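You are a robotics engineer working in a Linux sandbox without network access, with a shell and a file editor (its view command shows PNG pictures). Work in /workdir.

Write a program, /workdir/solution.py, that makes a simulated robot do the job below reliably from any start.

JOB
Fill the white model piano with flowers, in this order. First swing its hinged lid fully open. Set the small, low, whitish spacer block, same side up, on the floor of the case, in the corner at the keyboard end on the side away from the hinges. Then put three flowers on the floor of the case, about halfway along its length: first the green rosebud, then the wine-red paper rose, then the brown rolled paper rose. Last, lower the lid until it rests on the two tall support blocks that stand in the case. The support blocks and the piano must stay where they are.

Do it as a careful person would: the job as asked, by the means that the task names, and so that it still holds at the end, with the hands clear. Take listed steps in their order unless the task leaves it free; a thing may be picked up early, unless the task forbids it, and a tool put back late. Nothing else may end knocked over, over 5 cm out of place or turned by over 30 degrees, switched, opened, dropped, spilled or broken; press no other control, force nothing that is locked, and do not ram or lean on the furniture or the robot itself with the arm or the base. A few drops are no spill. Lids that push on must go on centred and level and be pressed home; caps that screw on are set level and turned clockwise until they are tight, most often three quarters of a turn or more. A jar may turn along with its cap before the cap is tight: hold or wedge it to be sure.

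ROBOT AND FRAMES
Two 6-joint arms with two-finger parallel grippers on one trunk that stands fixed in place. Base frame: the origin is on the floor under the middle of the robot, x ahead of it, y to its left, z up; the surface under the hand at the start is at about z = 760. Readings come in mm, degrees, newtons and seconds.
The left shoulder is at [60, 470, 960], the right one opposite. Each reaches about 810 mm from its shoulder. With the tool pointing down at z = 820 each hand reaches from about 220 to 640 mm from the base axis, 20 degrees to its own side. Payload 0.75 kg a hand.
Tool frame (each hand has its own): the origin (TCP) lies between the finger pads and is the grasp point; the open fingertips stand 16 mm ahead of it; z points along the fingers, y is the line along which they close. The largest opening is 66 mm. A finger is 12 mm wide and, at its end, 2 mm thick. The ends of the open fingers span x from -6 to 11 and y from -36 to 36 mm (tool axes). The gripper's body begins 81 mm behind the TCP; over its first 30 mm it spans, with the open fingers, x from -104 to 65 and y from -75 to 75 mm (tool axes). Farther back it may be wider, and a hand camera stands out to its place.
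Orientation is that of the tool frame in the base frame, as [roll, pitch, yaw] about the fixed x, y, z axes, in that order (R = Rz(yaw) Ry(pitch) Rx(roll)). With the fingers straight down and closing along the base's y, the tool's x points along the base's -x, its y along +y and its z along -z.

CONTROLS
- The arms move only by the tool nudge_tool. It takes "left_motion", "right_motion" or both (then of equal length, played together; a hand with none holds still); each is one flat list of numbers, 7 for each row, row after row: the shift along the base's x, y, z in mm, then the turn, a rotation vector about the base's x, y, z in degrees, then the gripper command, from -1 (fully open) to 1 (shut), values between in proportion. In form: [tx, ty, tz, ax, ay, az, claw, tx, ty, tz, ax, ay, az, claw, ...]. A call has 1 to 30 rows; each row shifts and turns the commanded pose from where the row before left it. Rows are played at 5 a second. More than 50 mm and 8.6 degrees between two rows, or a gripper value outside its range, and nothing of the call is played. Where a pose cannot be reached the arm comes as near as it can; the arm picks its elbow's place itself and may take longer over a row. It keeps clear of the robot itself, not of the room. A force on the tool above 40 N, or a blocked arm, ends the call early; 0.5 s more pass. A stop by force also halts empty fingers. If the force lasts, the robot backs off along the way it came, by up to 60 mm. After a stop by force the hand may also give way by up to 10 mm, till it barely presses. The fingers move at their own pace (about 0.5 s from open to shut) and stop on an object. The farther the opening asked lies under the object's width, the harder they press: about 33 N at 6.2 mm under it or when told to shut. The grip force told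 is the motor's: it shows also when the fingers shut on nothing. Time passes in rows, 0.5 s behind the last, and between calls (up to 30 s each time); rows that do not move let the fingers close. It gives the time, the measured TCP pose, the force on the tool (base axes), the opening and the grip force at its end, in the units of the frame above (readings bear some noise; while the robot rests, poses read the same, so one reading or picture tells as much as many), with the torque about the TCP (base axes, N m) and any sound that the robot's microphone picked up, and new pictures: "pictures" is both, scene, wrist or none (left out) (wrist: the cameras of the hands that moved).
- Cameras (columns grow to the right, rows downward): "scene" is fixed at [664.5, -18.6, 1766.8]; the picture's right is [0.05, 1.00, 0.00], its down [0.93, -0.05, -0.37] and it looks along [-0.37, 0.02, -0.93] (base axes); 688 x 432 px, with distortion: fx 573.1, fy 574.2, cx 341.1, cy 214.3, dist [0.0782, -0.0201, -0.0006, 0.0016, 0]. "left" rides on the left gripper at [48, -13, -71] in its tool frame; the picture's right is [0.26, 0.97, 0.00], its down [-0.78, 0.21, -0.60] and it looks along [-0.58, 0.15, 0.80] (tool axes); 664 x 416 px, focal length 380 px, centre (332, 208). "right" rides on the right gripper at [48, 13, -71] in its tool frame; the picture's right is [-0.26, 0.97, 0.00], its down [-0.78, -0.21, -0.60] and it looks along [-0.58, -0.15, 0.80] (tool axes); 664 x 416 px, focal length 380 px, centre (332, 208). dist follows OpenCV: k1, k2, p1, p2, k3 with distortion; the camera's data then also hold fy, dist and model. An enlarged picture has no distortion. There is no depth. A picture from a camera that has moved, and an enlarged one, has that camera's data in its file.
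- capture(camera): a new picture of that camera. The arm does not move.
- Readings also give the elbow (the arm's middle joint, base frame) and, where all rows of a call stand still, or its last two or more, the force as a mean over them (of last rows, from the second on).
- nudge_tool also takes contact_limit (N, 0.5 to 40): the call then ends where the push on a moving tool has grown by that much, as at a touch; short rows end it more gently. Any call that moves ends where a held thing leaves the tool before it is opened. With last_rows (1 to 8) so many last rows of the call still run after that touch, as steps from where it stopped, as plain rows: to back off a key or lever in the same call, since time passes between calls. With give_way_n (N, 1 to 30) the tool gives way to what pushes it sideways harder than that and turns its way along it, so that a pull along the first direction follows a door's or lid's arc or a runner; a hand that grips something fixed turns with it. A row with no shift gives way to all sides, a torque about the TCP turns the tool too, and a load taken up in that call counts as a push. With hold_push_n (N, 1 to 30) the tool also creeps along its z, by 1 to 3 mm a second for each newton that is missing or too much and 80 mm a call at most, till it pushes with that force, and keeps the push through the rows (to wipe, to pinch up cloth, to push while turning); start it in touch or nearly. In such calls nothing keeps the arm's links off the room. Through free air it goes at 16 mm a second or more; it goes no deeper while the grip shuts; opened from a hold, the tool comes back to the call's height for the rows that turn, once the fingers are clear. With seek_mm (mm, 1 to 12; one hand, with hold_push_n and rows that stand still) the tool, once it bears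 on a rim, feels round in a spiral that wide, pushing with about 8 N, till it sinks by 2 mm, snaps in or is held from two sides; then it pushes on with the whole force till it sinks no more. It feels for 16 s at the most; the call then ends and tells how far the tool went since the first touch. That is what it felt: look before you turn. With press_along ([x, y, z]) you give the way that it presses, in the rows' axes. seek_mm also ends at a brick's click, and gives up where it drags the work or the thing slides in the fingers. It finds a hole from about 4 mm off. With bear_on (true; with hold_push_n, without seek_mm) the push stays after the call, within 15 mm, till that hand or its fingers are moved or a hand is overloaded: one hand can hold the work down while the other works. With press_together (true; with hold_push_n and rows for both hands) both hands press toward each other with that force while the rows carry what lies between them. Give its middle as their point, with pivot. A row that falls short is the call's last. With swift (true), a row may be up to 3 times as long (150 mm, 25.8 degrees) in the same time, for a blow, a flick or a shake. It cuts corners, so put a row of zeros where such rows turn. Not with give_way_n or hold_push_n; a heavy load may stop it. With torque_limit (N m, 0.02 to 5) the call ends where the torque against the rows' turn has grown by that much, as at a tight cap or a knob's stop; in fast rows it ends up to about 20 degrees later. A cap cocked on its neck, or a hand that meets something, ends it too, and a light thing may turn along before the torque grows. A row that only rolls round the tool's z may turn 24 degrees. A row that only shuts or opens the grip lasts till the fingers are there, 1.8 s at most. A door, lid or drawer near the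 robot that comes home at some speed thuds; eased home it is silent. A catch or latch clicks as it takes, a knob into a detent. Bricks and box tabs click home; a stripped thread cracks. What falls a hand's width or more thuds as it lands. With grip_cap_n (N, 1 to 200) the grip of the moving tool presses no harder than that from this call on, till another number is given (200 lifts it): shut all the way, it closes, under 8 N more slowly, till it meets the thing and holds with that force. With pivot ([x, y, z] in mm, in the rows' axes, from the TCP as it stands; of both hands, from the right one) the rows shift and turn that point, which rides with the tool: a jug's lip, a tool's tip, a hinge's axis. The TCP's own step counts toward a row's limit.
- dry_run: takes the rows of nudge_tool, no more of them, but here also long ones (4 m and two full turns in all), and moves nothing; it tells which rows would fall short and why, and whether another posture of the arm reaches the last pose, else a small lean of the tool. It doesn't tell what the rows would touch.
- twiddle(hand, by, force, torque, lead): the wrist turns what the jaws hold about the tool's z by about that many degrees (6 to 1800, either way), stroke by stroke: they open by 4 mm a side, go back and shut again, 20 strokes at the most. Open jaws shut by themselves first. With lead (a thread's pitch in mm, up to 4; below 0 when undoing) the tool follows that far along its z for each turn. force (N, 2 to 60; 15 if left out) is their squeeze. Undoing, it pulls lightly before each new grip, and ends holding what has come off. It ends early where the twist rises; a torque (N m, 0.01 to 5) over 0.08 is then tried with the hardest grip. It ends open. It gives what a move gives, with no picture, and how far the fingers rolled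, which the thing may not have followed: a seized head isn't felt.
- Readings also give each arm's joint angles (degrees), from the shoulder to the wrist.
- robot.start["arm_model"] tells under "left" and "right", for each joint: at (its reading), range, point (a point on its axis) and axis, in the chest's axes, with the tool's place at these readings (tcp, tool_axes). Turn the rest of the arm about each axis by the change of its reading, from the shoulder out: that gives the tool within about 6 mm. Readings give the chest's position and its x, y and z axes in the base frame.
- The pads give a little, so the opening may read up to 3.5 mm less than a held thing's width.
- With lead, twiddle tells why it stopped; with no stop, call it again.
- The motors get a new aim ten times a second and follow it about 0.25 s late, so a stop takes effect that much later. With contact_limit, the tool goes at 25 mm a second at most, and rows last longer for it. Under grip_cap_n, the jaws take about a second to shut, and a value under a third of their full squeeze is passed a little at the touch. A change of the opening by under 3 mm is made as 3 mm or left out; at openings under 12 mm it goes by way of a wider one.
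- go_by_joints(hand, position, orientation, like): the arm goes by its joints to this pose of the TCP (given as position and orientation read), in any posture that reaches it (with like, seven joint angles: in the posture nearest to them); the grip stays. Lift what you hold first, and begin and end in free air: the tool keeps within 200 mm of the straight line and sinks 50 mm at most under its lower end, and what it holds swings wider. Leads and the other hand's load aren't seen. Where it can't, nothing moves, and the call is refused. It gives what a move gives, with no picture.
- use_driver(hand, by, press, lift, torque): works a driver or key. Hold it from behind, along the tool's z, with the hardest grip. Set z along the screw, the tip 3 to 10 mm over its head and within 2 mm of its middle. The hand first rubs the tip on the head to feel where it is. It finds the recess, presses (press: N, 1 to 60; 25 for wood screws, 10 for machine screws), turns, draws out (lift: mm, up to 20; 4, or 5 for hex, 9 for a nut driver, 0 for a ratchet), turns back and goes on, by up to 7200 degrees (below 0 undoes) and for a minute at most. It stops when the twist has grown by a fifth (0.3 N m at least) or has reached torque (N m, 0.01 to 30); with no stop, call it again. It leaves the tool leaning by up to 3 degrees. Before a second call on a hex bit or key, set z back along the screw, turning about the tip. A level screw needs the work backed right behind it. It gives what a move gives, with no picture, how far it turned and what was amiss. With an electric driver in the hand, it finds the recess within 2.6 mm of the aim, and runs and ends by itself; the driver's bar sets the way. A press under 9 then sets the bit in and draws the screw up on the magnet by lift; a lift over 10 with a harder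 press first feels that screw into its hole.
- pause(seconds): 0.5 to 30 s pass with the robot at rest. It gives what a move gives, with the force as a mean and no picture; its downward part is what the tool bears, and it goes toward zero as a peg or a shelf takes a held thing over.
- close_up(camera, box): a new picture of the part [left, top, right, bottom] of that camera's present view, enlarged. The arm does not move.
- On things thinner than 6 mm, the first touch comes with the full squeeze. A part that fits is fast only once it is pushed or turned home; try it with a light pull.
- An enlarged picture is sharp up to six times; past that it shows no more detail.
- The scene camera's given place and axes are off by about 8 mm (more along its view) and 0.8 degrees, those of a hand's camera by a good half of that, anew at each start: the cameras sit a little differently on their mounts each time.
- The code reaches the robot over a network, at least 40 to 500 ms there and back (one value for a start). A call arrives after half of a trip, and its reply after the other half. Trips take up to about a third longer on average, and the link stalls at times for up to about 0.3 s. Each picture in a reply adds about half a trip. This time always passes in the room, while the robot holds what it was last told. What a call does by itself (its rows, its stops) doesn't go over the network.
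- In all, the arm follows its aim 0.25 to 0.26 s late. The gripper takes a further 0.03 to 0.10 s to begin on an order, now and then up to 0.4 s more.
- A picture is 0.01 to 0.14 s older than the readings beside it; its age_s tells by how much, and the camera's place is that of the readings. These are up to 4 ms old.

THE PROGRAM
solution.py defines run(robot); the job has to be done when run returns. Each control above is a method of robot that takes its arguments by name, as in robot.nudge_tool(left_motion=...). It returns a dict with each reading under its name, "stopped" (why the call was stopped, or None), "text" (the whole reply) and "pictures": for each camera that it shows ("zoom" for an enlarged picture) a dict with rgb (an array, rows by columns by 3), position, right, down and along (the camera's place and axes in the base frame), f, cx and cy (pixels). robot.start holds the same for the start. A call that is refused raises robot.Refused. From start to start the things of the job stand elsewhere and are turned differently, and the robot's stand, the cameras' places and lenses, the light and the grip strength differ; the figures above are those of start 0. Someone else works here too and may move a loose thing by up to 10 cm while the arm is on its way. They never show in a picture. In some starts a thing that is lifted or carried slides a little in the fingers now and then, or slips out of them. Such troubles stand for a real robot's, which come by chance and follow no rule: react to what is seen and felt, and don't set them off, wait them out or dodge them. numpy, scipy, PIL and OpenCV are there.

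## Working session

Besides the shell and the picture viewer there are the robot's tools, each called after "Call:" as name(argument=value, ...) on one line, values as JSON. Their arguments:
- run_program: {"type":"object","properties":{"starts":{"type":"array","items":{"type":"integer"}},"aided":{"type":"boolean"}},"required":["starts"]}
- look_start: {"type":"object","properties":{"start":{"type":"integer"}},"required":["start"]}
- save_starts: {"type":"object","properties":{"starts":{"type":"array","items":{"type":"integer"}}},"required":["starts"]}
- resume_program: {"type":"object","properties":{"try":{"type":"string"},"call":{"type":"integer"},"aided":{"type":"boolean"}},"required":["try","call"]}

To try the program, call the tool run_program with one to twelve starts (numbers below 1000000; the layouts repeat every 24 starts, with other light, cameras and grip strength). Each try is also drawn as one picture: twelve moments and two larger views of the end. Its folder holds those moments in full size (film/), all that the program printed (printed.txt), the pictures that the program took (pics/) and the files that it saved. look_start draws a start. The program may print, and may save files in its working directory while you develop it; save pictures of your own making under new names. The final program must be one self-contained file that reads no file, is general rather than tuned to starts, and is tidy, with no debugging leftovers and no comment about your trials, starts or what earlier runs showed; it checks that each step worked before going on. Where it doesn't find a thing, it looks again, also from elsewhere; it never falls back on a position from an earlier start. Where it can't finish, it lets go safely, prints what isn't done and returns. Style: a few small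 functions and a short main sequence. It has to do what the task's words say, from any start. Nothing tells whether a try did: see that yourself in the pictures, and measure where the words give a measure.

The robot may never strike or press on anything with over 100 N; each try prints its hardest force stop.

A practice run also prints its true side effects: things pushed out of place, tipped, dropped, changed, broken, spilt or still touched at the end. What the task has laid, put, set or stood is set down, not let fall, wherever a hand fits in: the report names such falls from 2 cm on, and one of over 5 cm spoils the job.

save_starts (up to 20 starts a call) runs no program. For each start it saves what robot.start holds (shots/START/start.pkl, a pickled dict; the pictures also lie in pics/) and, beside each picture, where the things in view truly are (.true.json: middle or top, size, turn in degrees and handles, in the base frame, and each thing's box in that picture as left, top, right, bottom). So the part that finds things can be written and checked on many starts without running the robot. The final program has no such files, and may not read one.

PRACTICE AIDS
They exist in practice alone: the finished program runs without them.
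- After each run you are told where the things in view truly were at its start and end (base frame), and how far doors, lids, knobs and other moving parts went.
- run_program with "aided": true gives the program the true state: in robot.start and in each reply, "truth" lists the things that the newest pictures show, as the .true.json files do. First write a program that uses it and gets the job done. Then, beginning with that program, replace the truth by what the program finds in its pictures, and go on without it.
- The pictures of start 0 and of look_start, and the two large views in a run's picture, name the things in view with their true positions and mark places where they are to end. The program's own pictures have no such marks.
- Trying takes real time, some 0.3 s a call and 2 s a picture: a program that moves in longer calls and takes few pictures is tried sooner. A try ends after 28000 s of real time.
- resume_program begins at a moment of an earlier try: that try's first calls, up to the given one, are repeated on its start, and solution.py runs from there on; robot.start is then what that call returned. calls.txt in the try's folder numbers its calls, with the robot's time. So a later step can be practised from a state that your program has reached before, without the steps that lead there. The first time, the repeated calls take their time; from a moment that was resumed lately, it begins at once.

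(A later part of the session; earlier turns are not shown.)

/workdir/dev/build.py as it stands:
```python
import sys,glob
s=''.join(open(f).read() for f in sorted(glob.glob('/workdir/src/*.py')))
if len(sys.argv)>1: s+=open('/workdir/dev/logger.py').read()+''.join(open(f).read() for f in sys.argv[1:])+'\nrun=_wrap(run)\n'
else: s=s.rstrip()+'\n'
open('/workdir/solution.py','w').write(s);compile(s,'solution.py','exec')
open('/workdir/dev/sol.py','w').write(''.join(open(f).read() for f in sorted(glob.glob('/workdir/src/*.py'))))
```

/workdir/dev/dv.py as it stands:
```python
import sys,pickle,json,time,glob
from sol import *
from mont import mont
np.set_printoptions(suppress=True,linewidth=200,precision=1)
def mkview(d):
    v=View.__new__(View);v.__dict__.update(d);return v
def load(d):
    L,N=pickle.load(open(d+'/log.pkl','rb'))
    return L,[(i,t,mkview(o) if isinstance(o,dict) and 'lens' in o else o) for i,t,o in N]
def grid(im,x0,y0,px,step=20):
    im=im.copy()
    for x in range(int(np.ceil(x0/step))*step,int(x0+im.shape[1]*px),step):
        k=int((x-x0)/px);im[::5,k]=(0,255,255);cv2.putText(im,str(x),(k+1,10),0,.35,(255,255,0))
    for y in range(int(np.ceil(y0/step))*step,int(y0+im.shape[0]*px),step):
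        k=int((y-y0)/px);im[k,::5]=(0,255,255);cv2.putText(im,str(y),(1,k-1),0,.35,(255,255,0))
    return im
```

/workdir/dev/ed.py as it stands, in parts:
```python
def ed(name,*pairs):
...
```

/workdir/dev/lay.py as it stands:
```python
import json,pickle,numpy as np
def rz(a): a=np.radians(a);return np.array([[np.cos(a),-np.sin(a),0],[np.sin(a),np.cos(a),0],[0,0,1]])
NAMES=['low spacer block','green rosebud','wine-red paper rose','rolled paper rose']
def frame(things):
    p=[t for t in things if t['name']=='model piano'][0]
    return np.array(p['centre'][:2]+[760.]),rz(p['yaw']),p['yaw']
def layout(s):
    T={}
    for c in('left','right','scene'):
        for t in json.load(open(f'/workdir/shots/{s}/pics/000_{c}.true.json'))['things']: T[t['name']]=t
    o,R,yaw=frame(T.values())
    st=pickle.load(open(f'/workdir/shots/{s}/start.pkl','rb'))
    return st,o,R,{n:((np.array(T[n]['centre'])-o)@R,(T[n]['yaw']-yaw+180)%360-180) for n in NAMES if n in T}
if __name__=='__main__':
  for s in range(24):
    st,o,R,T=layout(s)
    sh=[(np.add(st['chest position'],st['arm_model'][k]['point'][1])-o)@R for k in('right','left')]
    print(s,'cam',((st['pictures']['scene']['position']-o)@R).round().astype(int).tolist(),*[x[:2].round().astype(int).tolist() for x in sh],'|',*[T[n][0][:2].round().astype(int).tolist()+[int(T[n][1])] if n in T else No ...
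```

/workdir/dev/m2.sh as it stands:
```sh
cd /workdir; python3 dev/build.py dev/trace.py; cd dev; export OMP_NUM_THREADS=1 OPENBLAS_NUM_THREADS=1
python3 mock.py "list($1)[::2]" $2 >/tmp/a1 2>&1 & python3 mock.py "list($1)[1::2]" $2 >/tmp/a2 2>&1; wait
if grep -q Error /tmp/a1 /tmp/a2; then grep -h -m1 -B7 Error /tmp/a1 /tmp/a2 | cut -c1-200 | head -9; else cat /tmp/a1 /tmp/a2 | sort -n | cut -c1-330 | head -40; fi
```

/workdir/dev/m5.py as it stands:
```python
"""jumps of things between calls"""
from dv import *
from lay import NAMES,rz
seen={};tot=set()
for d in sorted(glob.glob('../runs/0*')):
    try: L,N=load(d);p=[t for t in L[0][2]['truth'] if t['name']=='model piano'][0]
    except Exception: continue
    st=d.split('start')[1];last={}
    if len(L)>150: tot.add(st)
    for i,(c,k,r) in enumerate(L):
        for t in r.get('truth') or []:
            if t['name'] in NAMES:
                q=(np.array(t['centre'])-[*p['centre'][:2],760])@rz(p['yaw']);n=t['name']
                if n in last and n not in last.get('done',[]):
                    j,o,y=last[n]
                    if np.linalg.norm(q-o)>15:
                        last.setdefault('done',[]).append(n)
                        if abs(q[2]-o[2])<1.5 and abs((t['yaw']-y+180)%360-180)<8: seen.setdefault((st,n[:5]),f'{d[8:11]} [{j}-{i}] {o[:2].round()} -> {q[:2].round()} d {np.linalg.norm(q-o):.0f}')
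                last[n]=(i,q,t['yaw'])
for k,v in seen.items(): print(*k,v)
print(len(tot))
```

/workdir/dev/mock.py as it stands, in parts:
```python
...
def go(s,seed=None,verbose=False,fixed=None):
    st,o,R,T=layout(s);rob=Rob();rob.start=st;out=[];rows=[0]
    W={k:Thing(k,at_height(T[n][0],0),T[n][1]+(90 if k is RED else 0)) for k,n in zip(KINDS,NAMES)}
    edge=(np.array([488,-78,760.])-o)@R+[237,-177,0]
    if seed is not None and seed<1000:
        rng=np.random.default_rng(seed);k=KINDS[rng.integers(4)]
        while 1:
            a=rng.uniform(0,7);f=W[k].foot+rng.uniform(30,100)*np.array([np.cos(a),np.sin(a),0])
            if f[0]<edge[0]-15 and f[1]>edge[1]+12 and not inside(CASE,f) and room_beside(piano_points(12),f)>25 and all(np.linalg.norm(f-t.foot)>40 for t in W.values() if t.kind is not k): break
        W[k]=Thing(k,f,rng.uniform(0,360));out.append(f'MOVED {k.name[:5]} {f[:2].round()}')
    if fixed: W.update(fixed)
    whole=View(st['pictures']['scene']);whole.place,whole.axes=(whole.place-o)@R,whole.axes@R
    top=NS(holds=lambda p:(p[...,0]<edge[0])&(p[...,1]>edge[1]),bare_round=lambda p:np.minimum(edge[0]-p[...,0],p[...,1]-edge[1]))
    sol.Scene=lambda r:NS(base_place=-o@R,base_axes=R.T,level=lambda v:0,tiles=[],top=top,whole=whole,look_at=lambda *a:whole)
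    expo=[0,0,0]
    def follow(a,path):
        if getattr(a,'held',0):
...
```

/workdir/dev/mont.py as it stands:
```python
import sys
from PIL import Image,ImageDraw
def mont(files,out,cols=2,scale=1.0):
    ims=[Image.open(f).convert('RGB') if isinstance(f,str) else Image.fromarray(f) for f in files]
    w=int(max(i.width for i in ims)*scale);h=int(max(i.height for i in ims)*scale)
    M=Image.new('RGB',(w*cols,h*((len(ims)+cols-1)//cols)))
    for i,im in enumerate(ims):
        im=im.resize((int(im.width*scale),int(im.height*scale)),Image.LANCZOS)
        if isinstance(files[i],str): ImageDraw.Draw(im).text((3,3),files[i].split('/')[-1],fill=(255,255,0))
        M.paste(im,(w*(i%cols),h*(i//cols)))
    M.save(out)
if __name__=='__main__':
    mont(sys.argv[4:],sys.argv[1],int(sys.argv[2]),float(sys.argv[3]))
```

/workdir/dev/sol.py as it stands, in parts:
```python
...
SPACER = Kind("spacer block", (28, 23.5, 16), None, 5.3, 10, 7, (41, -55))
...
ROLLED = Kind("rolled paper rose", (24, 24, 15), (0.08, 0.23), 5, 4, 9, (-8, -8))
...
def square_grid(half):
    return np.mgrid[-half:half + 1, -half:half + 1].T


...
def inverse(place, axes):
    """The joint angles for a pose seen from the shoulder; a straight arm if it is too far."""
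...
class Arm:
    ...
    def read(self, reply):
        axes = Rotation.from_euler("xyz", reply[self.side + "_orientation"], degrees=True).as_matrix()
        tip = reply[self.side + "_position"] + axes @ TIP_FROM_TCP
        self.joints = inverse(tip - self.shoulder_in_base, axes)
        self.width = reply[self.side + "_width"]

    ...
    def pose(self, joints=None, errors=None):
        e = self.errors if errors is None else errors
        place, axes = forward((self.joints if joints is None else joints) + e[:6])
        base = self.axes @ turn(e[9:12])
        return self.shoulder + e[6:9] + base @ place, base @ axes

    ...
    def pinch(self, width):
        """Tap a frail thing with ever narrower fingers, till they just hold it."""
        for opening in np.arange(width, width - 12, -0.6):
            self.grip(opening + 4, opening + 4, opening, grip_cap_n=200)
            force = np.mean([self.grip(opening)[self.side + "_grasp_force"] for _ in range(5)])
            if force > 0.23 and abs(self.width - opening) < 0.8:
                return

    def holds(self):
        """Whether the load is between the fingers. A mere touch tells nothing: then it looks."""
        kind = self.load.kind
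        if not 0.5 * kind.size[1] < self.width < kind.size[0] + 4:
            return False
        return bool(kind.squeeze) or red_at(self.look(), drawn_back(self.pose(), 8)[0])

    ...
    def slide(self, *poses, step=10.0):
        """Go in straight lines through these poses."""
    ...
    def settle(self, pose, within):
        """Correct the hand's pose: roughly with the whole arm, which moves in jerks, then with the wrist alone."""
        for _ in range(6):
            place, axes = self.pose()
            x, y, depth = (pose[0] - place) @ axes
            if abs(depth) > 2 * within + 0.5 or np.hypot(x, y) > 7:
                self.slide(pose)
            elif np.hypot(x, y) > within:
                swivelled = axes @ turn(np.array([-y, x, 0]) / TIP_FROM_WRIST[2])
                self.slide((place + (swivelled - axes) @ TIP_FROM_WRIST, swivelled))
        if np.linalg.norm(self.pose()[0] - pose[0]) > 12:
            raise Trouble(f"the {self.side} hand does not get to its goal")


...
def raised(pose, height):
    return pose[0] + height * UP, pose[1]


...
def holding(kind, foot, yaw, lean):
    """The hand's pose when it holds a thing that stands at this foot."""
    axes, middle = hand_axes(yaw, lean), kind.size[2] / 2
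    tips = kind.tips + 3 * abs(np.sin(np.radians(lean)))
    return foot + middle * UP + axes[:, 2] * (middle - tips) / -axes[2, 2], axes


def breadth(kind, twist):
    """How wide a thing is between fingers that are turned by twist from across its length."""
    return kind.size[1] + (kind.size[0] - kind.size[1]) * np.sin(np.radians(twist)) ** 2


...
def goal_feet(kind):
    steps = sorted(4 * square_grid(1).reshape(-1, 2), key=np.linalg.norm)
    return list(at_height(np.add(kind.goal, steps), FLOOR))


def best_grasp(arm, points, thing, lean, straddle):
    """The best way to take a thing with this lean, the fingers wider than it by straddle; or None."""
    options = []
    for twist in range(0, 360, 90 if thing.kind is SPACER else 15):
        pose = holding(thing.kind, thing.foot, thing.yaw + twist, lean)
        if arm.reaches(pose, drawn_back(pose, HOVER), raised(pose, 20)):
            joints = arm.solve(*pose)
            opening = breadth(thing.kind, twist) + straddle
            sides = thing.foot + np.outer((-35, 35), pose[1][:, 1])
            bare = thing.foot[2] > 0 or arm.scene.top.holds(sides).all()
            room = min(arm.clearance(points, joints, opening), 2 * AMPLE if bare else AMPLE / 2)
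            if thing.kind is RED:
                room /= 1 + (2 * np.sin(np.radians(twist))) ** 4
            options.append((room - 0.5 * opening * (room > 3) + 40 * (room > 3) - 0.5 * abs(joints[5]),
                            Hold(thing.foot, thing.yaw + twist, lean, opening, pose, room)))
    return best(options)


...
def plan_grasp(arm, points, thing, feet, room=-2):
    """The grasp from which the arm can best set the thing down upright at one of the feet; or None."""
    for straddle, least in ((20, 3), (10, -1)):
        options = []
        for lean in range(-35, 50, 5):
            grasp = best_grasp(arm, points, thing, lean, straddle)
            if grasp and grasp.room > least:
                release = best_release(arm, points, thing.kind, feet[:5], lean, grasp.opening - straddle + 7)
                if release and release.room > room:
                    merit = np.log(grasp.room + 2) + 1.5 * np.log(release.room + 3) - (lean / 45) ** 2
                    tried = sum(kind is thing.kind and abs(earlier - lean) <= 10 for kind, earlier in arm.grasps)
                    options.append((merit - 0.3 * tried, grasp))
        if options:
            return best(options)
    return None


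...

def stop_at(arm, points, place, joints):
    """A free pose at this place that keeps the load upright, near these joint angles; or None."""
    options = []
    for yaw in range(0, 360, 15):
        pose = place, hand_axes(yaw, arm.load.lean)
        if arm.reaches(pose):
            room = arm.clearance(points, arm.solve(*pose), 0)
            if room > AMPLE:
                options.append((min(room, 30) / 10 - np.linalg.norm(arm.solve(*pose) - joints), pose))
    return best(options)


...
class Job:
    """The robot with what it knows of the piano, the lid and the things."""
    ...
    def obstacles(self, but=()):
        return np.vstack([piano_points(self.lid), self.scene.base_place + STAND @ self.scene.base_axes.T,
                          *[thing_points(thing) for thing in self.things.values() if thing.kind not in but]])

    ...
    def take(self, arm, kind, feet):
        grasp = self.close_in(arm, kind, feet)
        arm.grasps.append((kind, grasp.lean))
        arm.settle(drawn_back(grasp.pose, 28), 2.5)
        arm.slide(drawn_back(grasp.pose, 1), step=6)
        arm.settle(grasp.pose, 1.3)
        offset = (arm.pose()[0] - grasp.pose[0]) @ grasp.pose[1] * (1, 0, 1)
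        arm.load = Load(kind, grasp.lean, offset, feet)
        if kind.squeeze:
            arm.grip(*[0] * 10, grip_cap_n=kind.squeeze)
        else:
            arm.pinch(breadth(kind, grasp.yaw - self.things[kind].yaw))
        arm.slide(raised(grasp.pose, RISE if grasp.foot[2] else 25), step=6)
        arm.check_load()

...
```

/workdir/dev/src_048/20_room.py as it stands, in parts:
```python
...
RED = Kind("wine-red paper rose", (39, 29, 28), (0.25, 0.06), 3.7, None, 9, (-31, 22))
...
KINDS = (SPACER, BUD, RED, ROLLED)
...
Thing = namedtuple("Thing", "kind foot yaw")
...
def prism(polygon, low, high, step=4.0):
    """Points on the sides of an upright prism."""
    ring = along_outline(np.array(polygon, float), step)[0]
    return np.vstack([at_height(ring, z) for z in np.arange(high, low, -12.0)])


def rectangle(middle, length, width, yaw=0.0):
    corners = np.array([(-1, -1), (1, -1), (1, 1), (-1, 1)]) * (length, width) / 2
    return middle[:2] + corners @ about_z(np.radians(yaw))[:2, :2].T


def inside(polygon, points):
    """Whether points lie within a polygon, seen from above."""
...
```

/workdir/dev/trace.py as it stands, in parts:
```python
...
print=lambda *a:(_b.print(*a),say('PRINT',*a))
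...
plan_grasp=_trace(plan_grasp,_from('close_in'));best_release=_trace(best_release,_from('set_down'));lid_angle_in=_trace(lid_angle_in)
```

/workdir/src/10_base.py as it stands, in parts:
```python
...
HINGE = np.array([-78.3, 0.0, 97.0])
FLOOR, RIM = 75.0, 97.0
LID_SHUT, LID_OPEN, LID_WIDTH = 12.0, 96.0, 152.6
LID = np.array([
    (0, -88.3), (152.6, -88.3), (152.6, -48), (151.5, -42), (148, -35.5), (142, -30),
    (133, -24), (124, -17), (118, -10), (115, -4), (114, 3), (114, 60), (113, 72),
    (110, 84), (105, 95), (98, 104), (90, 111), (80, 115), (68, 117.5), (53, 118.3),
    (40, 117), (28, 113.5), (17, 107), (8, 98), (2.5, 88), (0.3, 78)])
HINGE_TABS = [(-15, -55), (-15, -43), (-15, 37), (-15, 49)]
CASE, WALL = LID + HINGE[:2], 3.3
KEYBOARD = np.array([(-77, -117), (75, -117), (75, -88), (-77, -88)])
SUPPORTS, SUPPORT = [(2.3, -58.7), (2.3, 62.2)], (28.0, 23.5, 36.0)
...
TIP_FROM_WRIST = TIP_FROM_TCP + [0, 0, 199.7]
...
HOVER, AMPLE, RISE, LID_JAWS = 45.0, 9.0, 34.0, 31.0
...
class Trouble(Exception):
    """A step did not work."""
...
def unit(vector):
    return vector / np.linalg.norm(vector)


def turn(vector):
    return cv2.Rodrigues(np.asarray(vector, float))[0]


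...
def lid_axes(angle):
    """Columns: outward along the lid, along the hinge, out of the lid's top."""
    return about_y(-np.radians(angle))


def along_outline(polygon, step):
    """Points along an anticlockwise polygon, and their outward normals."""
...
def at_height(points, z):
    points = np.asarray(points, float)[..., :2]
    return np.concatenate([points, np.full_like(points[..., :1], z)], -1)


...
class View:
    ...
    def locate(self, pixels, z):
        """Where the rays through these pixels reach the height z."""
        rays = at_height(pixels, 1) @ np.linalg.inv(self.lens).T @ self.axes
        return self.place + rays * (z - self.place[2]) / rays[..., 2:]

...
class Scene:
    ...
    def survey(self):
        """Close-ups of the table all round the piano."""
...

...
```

View /workdir/view/a.png

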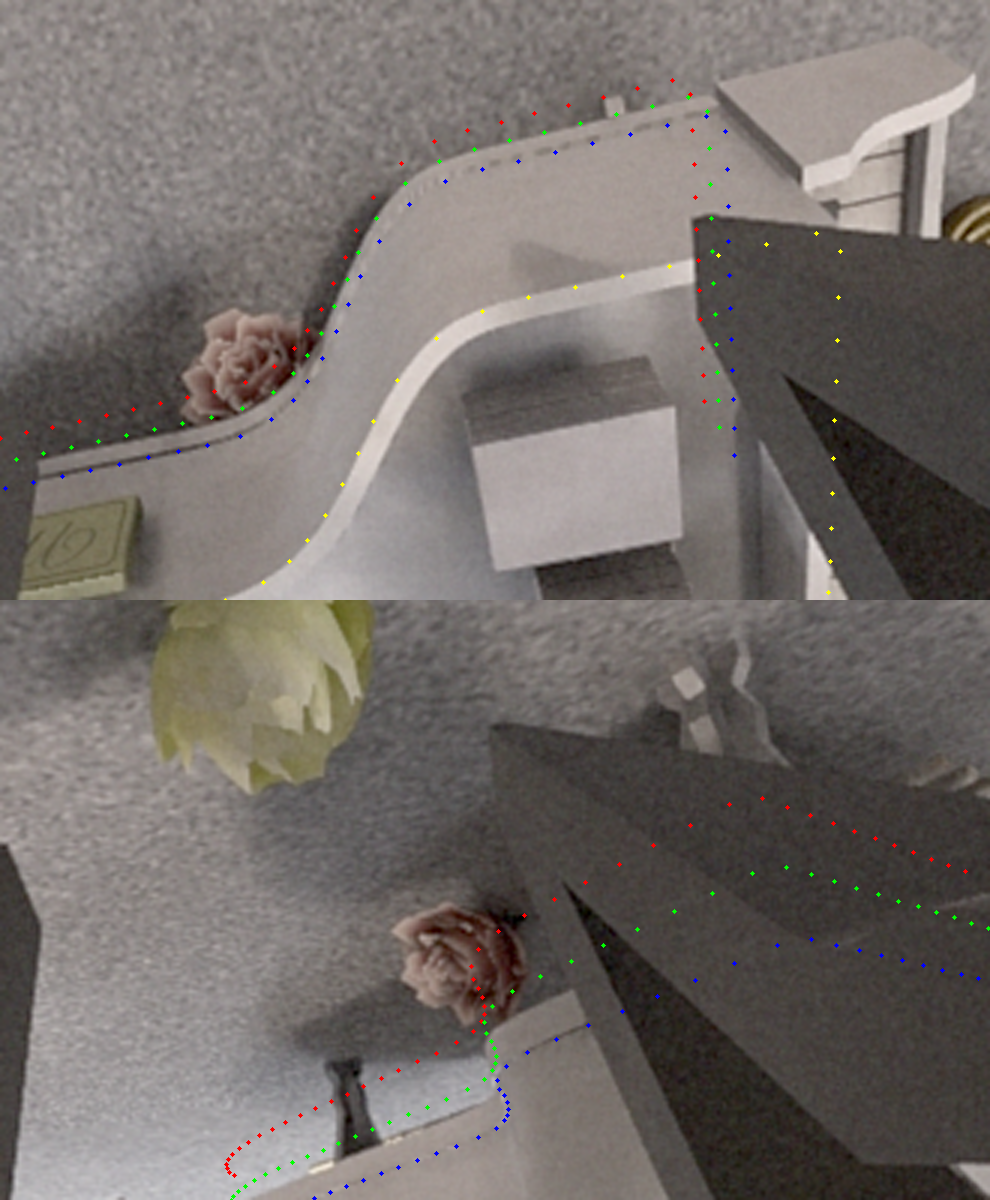

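```bash
cd /workdir/dev; python3 - <<'E'
from dv import *
L,N=load('../runs/049_start113')
V={i:v for i,t,v in N if t in('wrist','zoom')}
def atx(v,px,x):
    r=np.array([*px,1])@np.linalg.inv(v.lens).T@v.axes;return (v.place+r*(x-v.place[0])/r[0]).round()
v=V[117];o=np.array([230,30])
print('leg',v.locate(o+np.array([612,100])/3,0).round())
for p in((135,497),(125,570)): print('plaque',atx(v,o+np.array(p)/3,40))
print('plaque wall',atx(v,o+np.array((125,592))/3,36))
v=V[90];o=np.array([260,70])
for p in((345,465),(688,80),(738,60)): print('leg',v.locate(o+np.array(p)/3,0).round())
for p in((282,567-332),(326,560-332),(332,590-332),(288,598-332)): print('plaque',atx(v,np.array(p)/.8,40))
E
sed -i "s/ and abs((t\['yaw'\]-y+180)%360-180)<8//; s#'../runs/0\*'#'../runs/'+sys.argv[1]#" m5.py; python3 m5.py '04[789]*'
```

```text
leg [ 63. -81.   0.]
plaque [40. 16. 70.]
plaque [40. 15. 90.]
plaque wall [36. 16. 90.]
leg [-23.  94.   0.]
leg [ 56. -77.   0.]
leg [ 53. -84.   0.]
plaque [40. 64. 65.]
plaque [40. 11. 69.]
plaque [40. 11. 91.]
plaque [40. 62. 91.]
100 wine- 048 [158-159] [113.  16.] -> [101. -69.] d 85
108 low s 048 [60-61] [119. -44.] -> [86. 12.] d 65
111 rolle 048 [31-32] [-127. -126.] -> [ -40. -135.] d 87
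109 wine- 049 [80-81] [116. -37.] -> [54. -6.] d 69
113 wine- 049 [88-89] [121.  -1.] -> [25. -1.] d 95
31
```

```bash
cd /workdir/dev; cat > /tmp/e.py <<'E'
from ed import ed
ed('10', 'FLOOR, RIM = 75.0, 97.0', 'UNDERSIDE, FLOOR, RIM = 43.0, 75.0, 97.0',
 'SUPPORTS, SUPPORT =', 'PLAQUE = np.array([(36, 13), (40, 13), (40, 63), (36, 63)])\nSUPPORTS, SUPPORT =')
ed('20', '''    return np.vstack([at_height(ring, z) for z in np.arange(high, low, -12.0)])''',
'''    return np.vstack([at_height(ring, z) for z in np.linspace(high, low, int((high - low) / 14) + 2)])''',
('def piano_points', 'def thing_points'), '''def sheet(polygon):
    """Points on a polygon's face and outline."""
    grid = 8 * square_grid(20).reshape(-1, 2)
    return np.vstack([grid[inside(polygon, grid)], along_outline(polygon, 4)[0]])


def piano_points(lid_angle):
    """Points on the case, keyboard, support blocks and lid."""
    outer, normals = along_outline(CASE, 3)
    return np.vstack([
        prism(CASE, UNDERSIDE, RIM, 6), prism(KEYBOARD, UNDERSIDE, FLOOR + 10, 6), prism(PLAQUE, 67, 91, 6),
        *[at_height(outer - WALL * normals, z) for z in (RIM, FLOOR + 10)],
        *[at_height(sheet(part), UNDERSIDE) for part in (CASE, KEYBOARD)],
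        *[prism(rectangle(middle, *SUPPORT[:2]), FLOOR + 10, FLOOR + SUPPORT[2]) for middle in SUPPORTS],
        *[HINGE + at_height([*sheet(LID), *HINGE_TABS], face) @ lid_axes(lid_angle).T for face in (0, 6)]])


''',
'thing.foot[2], thing.foot[2] + height)', 'thing.foot[2] + 4, thing.foot[2] + height)')
ed('25', '(CASE, 50), (KEYBOARD, FLOOR), (KEYBOARD, 50)', '(CASE, UNDERSIDE), (KEYBOARD, FLOOR), (KEYBOARD, UNDERSIDE)')
ed('40', '''            if thing.kind is RED:
''', '''            if thing.kind is RED and room > 0:
''')
E
PYTHONPATH=. python3 /tmp/e.py; cat ed.py | head -20; grep -n -A3 "^def thing_points" ../src/20_room.py
cat > fm.py <<'E'
"""feasibility map near the piano: fm.py kindidx yaw"""
import mock,sol
from dv import *
def fm(robot):
    job=Job(robot);job.survey();job.lid=LID_OPEN;k=KINDS[int(sys.argv[1])]
    job.things={q:Thing(q,at_height(q.goal,FLOOR),0) for q in KINDS[:KINDS.index(k)]}
    pts=job.obstacles([k]);out=[]
    for y in range(70,-140,-20):
        line=f'{y:5d} '
        for yaw in eval(sys.argv[2]):
            x0=max(x for x in range(0,80) if inside(CASE,np.array([x,y])) or inside(KEYBOARD,np.array([x,max(y,-110)])))
            for d in range(0,50,6):
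                t=Thing(k,np.array([x0+d,y,0.]),yaw)
                g=plan_grasp(job.main,pts,t,goal_feet(k))
                c='.' if not g else '0' if g.room<1 else str(min(9,int(g.room)))
                if hasattr(sol,'best_tug') and (not g or g.room<3):
                    g=sol.best_tug(job.main,pts,t);c=c if not g else 'abcdefghij'[int(np.clip(g.room,0,9))]
                line+=c
            line+='  '
        print(line)
sol.run=fm;mock.go(0,None,True)
E
cd ..; python3 dev/build.py dev/trace.py; cd dev; export OMP_NUM_THREADS=1 OPENBLAS_NUM_THREADS=1; (python3 fm.py 0 '(0,30,60)' > /tmp/f1 2>&1 & python3 fm.py 2 '(0,45,90)' > /tmp/f2 2>&1; wait; paste /tmp/f1 /tmp/f2)
```

```text
def ed(name,*pairs):
    import glob
    p,=glob.glob(f'/workdir/src/{name}*');s=open(p).read()
    for a,b in zip(pairs[::2],pairs[1::2]):
        if isinstance(a,tuple):
            i=s.index(a[0]);j=s.index(a[1],i) if a[1] else len(s);s=s[:i]+b+s[j:]
        else:
            assert s.count(a)==1,(s.count(a),a);s=s.replace(a,b)
    open(p,'w').write(s)
69:def thing_points(thing):
70-    length, width, height = thing.kind.size
71-    if thing.kind is SPACER:
72-        return prism(rectangle(thing.foot, length, width, thing.yaw), thing.foot[2] + 4, thing.foot[2] + height)
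   70 .45999999  .04689999  ....03684  	   70 038999999  033799999  000011134  
   50 000337699  ...349999  .......03  	   50 .34999999  .03368999  .00001114  
   30 ....01379  ...035889  .........  	   30 .04599999  .00347999  .00000113  
   10 .....0344  ....24489  .........  	   10 ...024799  ...043599  ...000001  
  -10 ......036  ...005558  .........  	  -10 ..0033359  ..0036999  ..0000011  
  -30 ...369999  .45889599  .....0358  	  -30 033569999  348999999  000111334  
  -50 .24999999  .24599999  ...003437  	  -50 036999999  035999999  000013335  
  -70 .24999999  ...245999  ...036438  	  -70 ..4979999  ..0259999  ..0000113  
  -90 .24999999  ...034499  ...246999  	  -90 .04699999  .00035899  .00001113  
 -110 .24999999  444433695  545559999  	 -110 369999999  001133358  100013455  
 -130 664999999  999999999  449999999  	 -130 379999694  221134448  999999977  
0 None [0, 0, 0] 7 s cpu 18	0 None [0, 0, 0] 7 s cpu 114
```

```bash
cd /workdir/dev; cat > /tmp/e.py <<'E'
from ed import ed
ed('20', 'def thing_points(thing):', '''def off_piano(foot):
    """The shift that takes a thing on the table clear of the piano's side."""
    offsets = at_height(foot - piano_points(LID_SHUT), 0)
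    gaps = np.linalg.norm(offsets, axis=1)
    return unit(offsets[gaps < gaps.min() + 20].mean(0)) * max(30 - gaps.min(), 0)


def thing_points(thing):''')
ed('30', 'np.arange(width, width - 12, -0.6)', 'np.arange(width, 19, -0.6)',
 'self.width < kind.size[0] + 4', 'self.width < np.hypot(*kind.size[:2]) + 1',
 ('        for _ in range(6):\n            place, axes = self.pose()', None), '''        for tries in range(6):
            place, axes = self.pose()
            x, y, depth = off = (pose[0] - place) @ axes
            if tries > 1 and np.linalg.norm(off) > 12:
                raise Trouble(f"the {self.side} hand does not get to its goal")
            if abs(depth) > 2 * within + 0.5 or np.hypot(x, y) > 7:
                self.slide(pose)
            elif np.hypot(x, y) > within:
                swivelled = axes @ turn(np.array([-y, x, 0]) / TIP_FROM_WRIST[2])
                self.slide((place + (swivelled - axes) @ TIP_FROM_WRIST, swivelled))


''')
ed('40', '''    return kind.size[1] + (kind.size[0] - kind.size[1]) * np.sin(np.radians(twist)) ** 2
''', '''    (length, width, _), sine = kind.size, abs(np.sin(np.radians(twist)))
    return width * np.sqrt(1 - sine ** 2) + length * sine if kind is SPACER else width + (length - width) * sine ** 2


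def firmness(kind, twist):
    """How well such fingers hold, up to 1: the block best by its faces, the red rose along its stem."""
    return 1 / (1 + (2 * np.sin(np.radians(twist * {SPACER: 2, RED: 1}.get(kind, 0)))) ** 4)
''',
 'def best_grasp(arm, points, thing, lean, straddle):', 'def best_grasp(arm, points, thing, lean, straddle, for_case=True):',
 '90 if thing.kind is SPACER else 15', '90 if thing.kind is SPACER and for_case else 15',
 '''            if thing.kind is RED and room > 0:
                room /= 1 + (2 * np.sin(np.radians(twist))) ** 4
''', '''            room = min(room, room * firmness(thing.kind, twist))
''',
 'range(-35, 50, 5)', 'range(-40, 55, 5)',
 'best_grasp(arm, points, thing, lean, straddle)\n            if grasp and', 'best_grasp(arm, points, thing, lean, straddle, feet[0][2] == FLOOR)\n            if grasp and')
ed('60', '''        arm.slide(raised(grasp.pose, RISE if grasp.foot[2] else 25), step=6)
''', '''        arm.slide(*way_out(grasp), step=6)
''')
ed('40', 'def stop_at(', '''def way_out(grasp):
    """The poses that lift a load out of the case, or off the table."""
    if grasp.foot[2] == FLOOR:
        return [raised(grasp.pose, RISE)]
    return [raised((grasp.pose[0] + off_piano(grasp.foot), grasp.pose[1]), height) for height in (6, 25)]


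def stop_at(''')
s=open('fm.py').read().replace("hasattr(sol,'best_tug') and (not g or g.room<3)","not g").replace("g=sol.best_tug(job.main,pts,t);c=c if not g else 'abcdefghij'[int(np.clip(g.room,0,9))]","g=plan_grasp(job.main,pts,t,[np.array([150.,0,0])]);c=c if not g else 'abcdefghij'[int(np.clip(g.room/firmness(k,g.yaw-yaw),0,9))]")
open('fm.py','w').write(s)
E
PYTHONPATH=. python3 /tmp/e.py; cd ..; python3 dev/build.py dev/trace.py; cd dev; export OMP_NUM_THREADS=1 OPENBLAS_NUM_THREADS=1; (python3 fm.py 0 '(0,30,60)' > /tmp/f1 2>&1 & (python3 fm.py 1 '(0,)' > /tmp/f2 2>&1; python3 fm.py 3 '(0,)' > /tmp/f3 2>&1); wait; paste /tmp/f1 /tmp/f2 /tmp/f3)
```

```text
   70 h45999999  g04689999  achh03684  	   70 479999999  	   70 789999999  
   50 000337699  dij349999  aagfhij03  	   50 058999999  	   50 399999999  
   30 aejj01379  aej035889  abcdjgjjj  	   30 .14899999  	   30 049999999  
   10 .abdf0344  .ade24489  ..adchjjj  	   10 ..0346999  	   10 .03458999  
  -10 .bcdbe036  adg005558  .bcdgijjj  	  -10 .a1449999  	  -10 003779999  
  -30 aad369999  g45889599  aagij0358  	  -30 369999999  	  -30 669999999  
  -50 a24999999  g24599999  ggj003437  	  -50 348999999  	  -50 659999999  
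  -70 a24999999  .cf245999  .dh036438  	  -70 .15589999  	  -70 038999999  
  -90 b24999999  bcc034499  bhg246999  	  -90 .36999999  	  -90 278999999  
 -110 j24999999  444433695  545559999  	 -110 999999999  	 -110 999999999  
 -130 664999999  999999999  449999999  	 -130 999999959  	 -130 999999999  
0 None [0, 0, 0] 7 s cpu 45	0 None [0, 0, 0] 7 s cpu 41	0 None [0, 0, 0] 7 s cpu 45
```

```bash
cd /workdir/dev; sed -i 's/room_beside(piano_points(12),f)>25/room_beside(piano_points(12),f)>5/; s/rng.uniform(30,100)/rng.uniform(50,100)/' mock.py; (time bash m2.sh 'range(24,84)') 2>&1 | sed 's/HIGH[^e]*e[0-9-]*//g' | cut -c1-260
```

```text
1 73 MOVED rolle [-149.  -15.] !!Trouble: no hand reaches the rolled paper rose !!Not done: bring the things within reach; open the lid; set the spacer block in the case; set the green rosebud in the case; set the wine-red paper rose in the case; set the rolle

real	5m35.318s
user	7m57.277s
sys	0m0.176s
```

```bash
cd /workdir/dev; python3 - <<'E'
import pickle
s=pickle.load(open('../shots/0/start.pkl','rb'));m=s['arm_model']['left'];print(m['range'],m['at'])
E
(time bash m2.sh 'range(84,144)') 2>&1 | sed 's/HIGH[^e]*e[0-9-]*//g' | cut -c1-200
```

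```text
[[-175.0, 175.0], [-104.0, 70.0], [0.0, 0.0], [2.0, 178.0], [-175.0, 175.0], [-105.0, 126.0], [-175.0, 175.0]] [60.45, 19.24, 0.0, 53.63, 0.06, 107.76, 60.34]

real	2m18.956s
user	4m34.879s
sys	0m0.159s
```

```bash
cd /workdir/dev; python3 -c "
from ed import ed
ed('10','[110, 66, 150','[110, 68.5, 150')"; bash m2.sh '[*range(24),73]' 2>&1 | sed 's/HIGH[^e]*e[0-9-]*//g' | cut -c1-140
```

```text
0 None r-15 18 > 9[  20 -150] | s -5  9 > 3 | g-35 15 > 8 | w-15 17 > 4 | r-25 17 > 7 | [0, 0, 119] 254 s cpu 5
1 73 MOVED rolle [-149.  -15.] !!Trouble: no hand reaches the rolled paper rose !!Not done: bring the things within reach; open the lid; set
1 None r-40  7 > 9[  10 -150] | s  0 18 > 3 | g-20 14 > 5 | w-20 18 > 4 | r 30 18 > 5 | [0, 0, 121] 242 s cpu 4
2 None r-15 18 > 9[  50 -150] | s 10 18 > 3 | g 35 16 > 5 | w 30 17 >-0 | r 30 17 > 5 | [0, 0, 120] 248 s cpu 4
3 None r-20 18 > 9[  10 -150] | s  0 18 > 3 | g-20 13 > 5 | w-30 17 > 5 | r-30 12 > 7 | [0, 0, 121] 263 s cpu 4
4 None r-20 18 > 7[ 100 -130] | s -5 11 > 4 | g-25 18 > 6 | w-25 17 > 5 | r 15 18 > 6 | [0, 0, 122] 236 s cpu 5
5 None r-15 18 > 9[  50 -150] | s 10  9 > 3 | g-35 17 > 7 | w 35 11 > 1 | r-30 18 > 6 | [0, 0, 121] 260 s cpu 4
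6 None r-20 18  > 9[  10 -150] | s -5 14 > 4 | g-20 18 > 5 | w-15 18 > 4 | r-20 13 > 6 | [24, 0, 121] 251 s cpu 5
7 None r-15 18 > 9[  10 -150] | s -5 16 > 4 | g-25 11 > 6 | w-15 17 > 4 | r 35 13 > 6 |   [0, 0, 165] 248 s cpu 5
8 None r-15 18 > 9[  20 -150] | s -5 16 > 4 | g-25  9 > 6 | w-30 17 > 5 | r 25 17 > 8 |  [0, 0, 165] 249 s cpu 5
9 None r-15 18 > 9[  20 -150] | s 10 12 > 3 | g-25  9 > 6 | w 30 17 > 5 | r-25 17 > 5 | [0, 0, 122] 252 s cpu 5
10 None r-15 18 > 9[  10 -150] | s 10 17 > 3 | g-25 10 > 6 | w-25 18 > 5 | r-30 12 > 6 | [0, 0, 122] 251 s cpu 5
11 None r-15 18 > 9[  30 -150] | s 10  9 > 3 | g-25  7 > 6 | w 35 16 > 5 | r 25 18 > 8 | [0, 0, 122] 245 s cpu 5
12 None r 45 10 > 9[  10 -150] | s 20 18 > 1 | g-35  8 > 8 | w-15 18 > 4 | r-30 13 > 7 | [0, 0, 119] 245 s cpu 4
13 None r-15 18 > 9[  10 -150] | s -5 17 > 3 | g 30 16 > 5 | w-25 11 > 5 | r-30 12 > 6 | [0, 0, 119] 256 s cpu 4
14 None r 20 18 > 9[ 140 -105] | s -5 13 > 3 | g-35 15 > 8 |  w-15 18 > 4 | r 25 17 > 8 | [0, 0, 165] 243 s cpu 6
15 None r-15 17 > 9[  10 -150] | s 20  6 >-0 | g-25  4 > 6 | w-25  5 > 5 | r 35 13 > 6 |   [24, 0, 165] 252 s cpu 4
16 None r-15 18 > 9[  10 -150] | s  5  4 > 3 | g-20 15 > 5 | w-15  8 > 4 | r-30 12 > 7 | [0, 0, 121] 268 s cpu 4
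17 None r-20 17 > 9[  20 -150] | s -5 14 > 3 | g 35 18 > 6 | w 30  7 > 5 | r-25 17 > 5 | [0, 0, 119] 254 s cpu 5
18 None r-15 18 > 9[  20 -150] | s 10  7 > 3 | g-25 13 > 6 | w-15 17 > 4 | r-25 17 > 7 | [0, 0, 122] 254 s cpu 4
19 None r 45 18 > 6[ 140 -145] | s  5 12 > 4 | g 35  9 > 6 | w-30 17 > 5 | r 20 14 > 9 | [0, 0, 118] 222 s cpu 6
20 None r-15 18 > 9[  10 -150] | s  0 18 > 3 | g 30 14 > 5 | w 35 13 > 5 | r-25  9 > 9 | [0, 0, 119] 252 s cpu 4
21 None r 35 18 > 9[160 -45] | s 15 18 > 2 | g-20 16 > 5 | w 30  5 > 5 | r 15 18 > 6 | [0, 0, 121] 239 s cpu 9
22 None r-10 18 > 9[  10 -200] | s -5 16 > 3 | g-25 18 > 6 |  w-25 15 > 5 | r 15 18 > 6 | [0, 32, 165] 254 s cpu 4
23 None r-25 18 > 9[  20 -150] | s -5 18 > 4 | g-25  8 > 6 | w 40  4 > 2 | r-25 17 > 9 | [0, 0, 122] 259 s cpu 4
```

```bash
cd /workdir/dev; cat > /tmp/q.py <<'E'
import mock,sol
from dv import *
def fm(robot):
    job=Job(robot);job.survey();k=ROLLED;pts=job.obstacles([k]);t=job.things[k]
    for arm in job.arms:
        print(arm.side,arm.shoulder,[(l,round(g.room),round(g.yaw)) for l in range(-40,60,5) for g in [best_grasp(arm,pts,t,l,10)] if g])
        yaw=np.degrees(np.arctan2(*(arm.shoulder - t.foot)[1::-1]))
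        for l in (40,50): 
            p=holding(k,t.foot,yaw,l);print(np.degrees(inverse((p[0]-arm.shoulder)@arm.axes,arm.axes.T@p[1])).round())
sol.run=fm;mock.go(1,73,True)
E
PYTHONPATH=. python3 /tmp/q.py
```

```text
Traceback (most recent call last):
  File "/tmp/q.py", line 1, in <module>
    import mock,sol
  File "/workdir/dev/mock.py", line 2, in <module>
    import sol,sys,traceback
  File "/workdir/dev/sol.py", line 13, in <module>
    import cv2
ModuleNotFoundError: No module named 'cv2'
```

```bash
cd /workdir/dev; cp /tmp/q.py q1.py; python3 q1.py
```

```text
right [579.5 -75.  200. ] []
[40. 71. 32. -0. 37.  0.]
[40. 65. 50.  0. 15.  0.]
left [ -85.1 -739.6  200. ] []
[-40.  69.  36.  -0.  35.   0.]
[-40.  63.  53.   0.  14.  -0.]
1 73 MOVED rolle [-149.  -15.] [0, 0, 0] 7 s cpu 0
```

```bash
cd /workdir; python3 dev/build.py dev/trace.py; rm -rf dev/src_050; cp -r src dev/src_050
```

```text
(no output)
```

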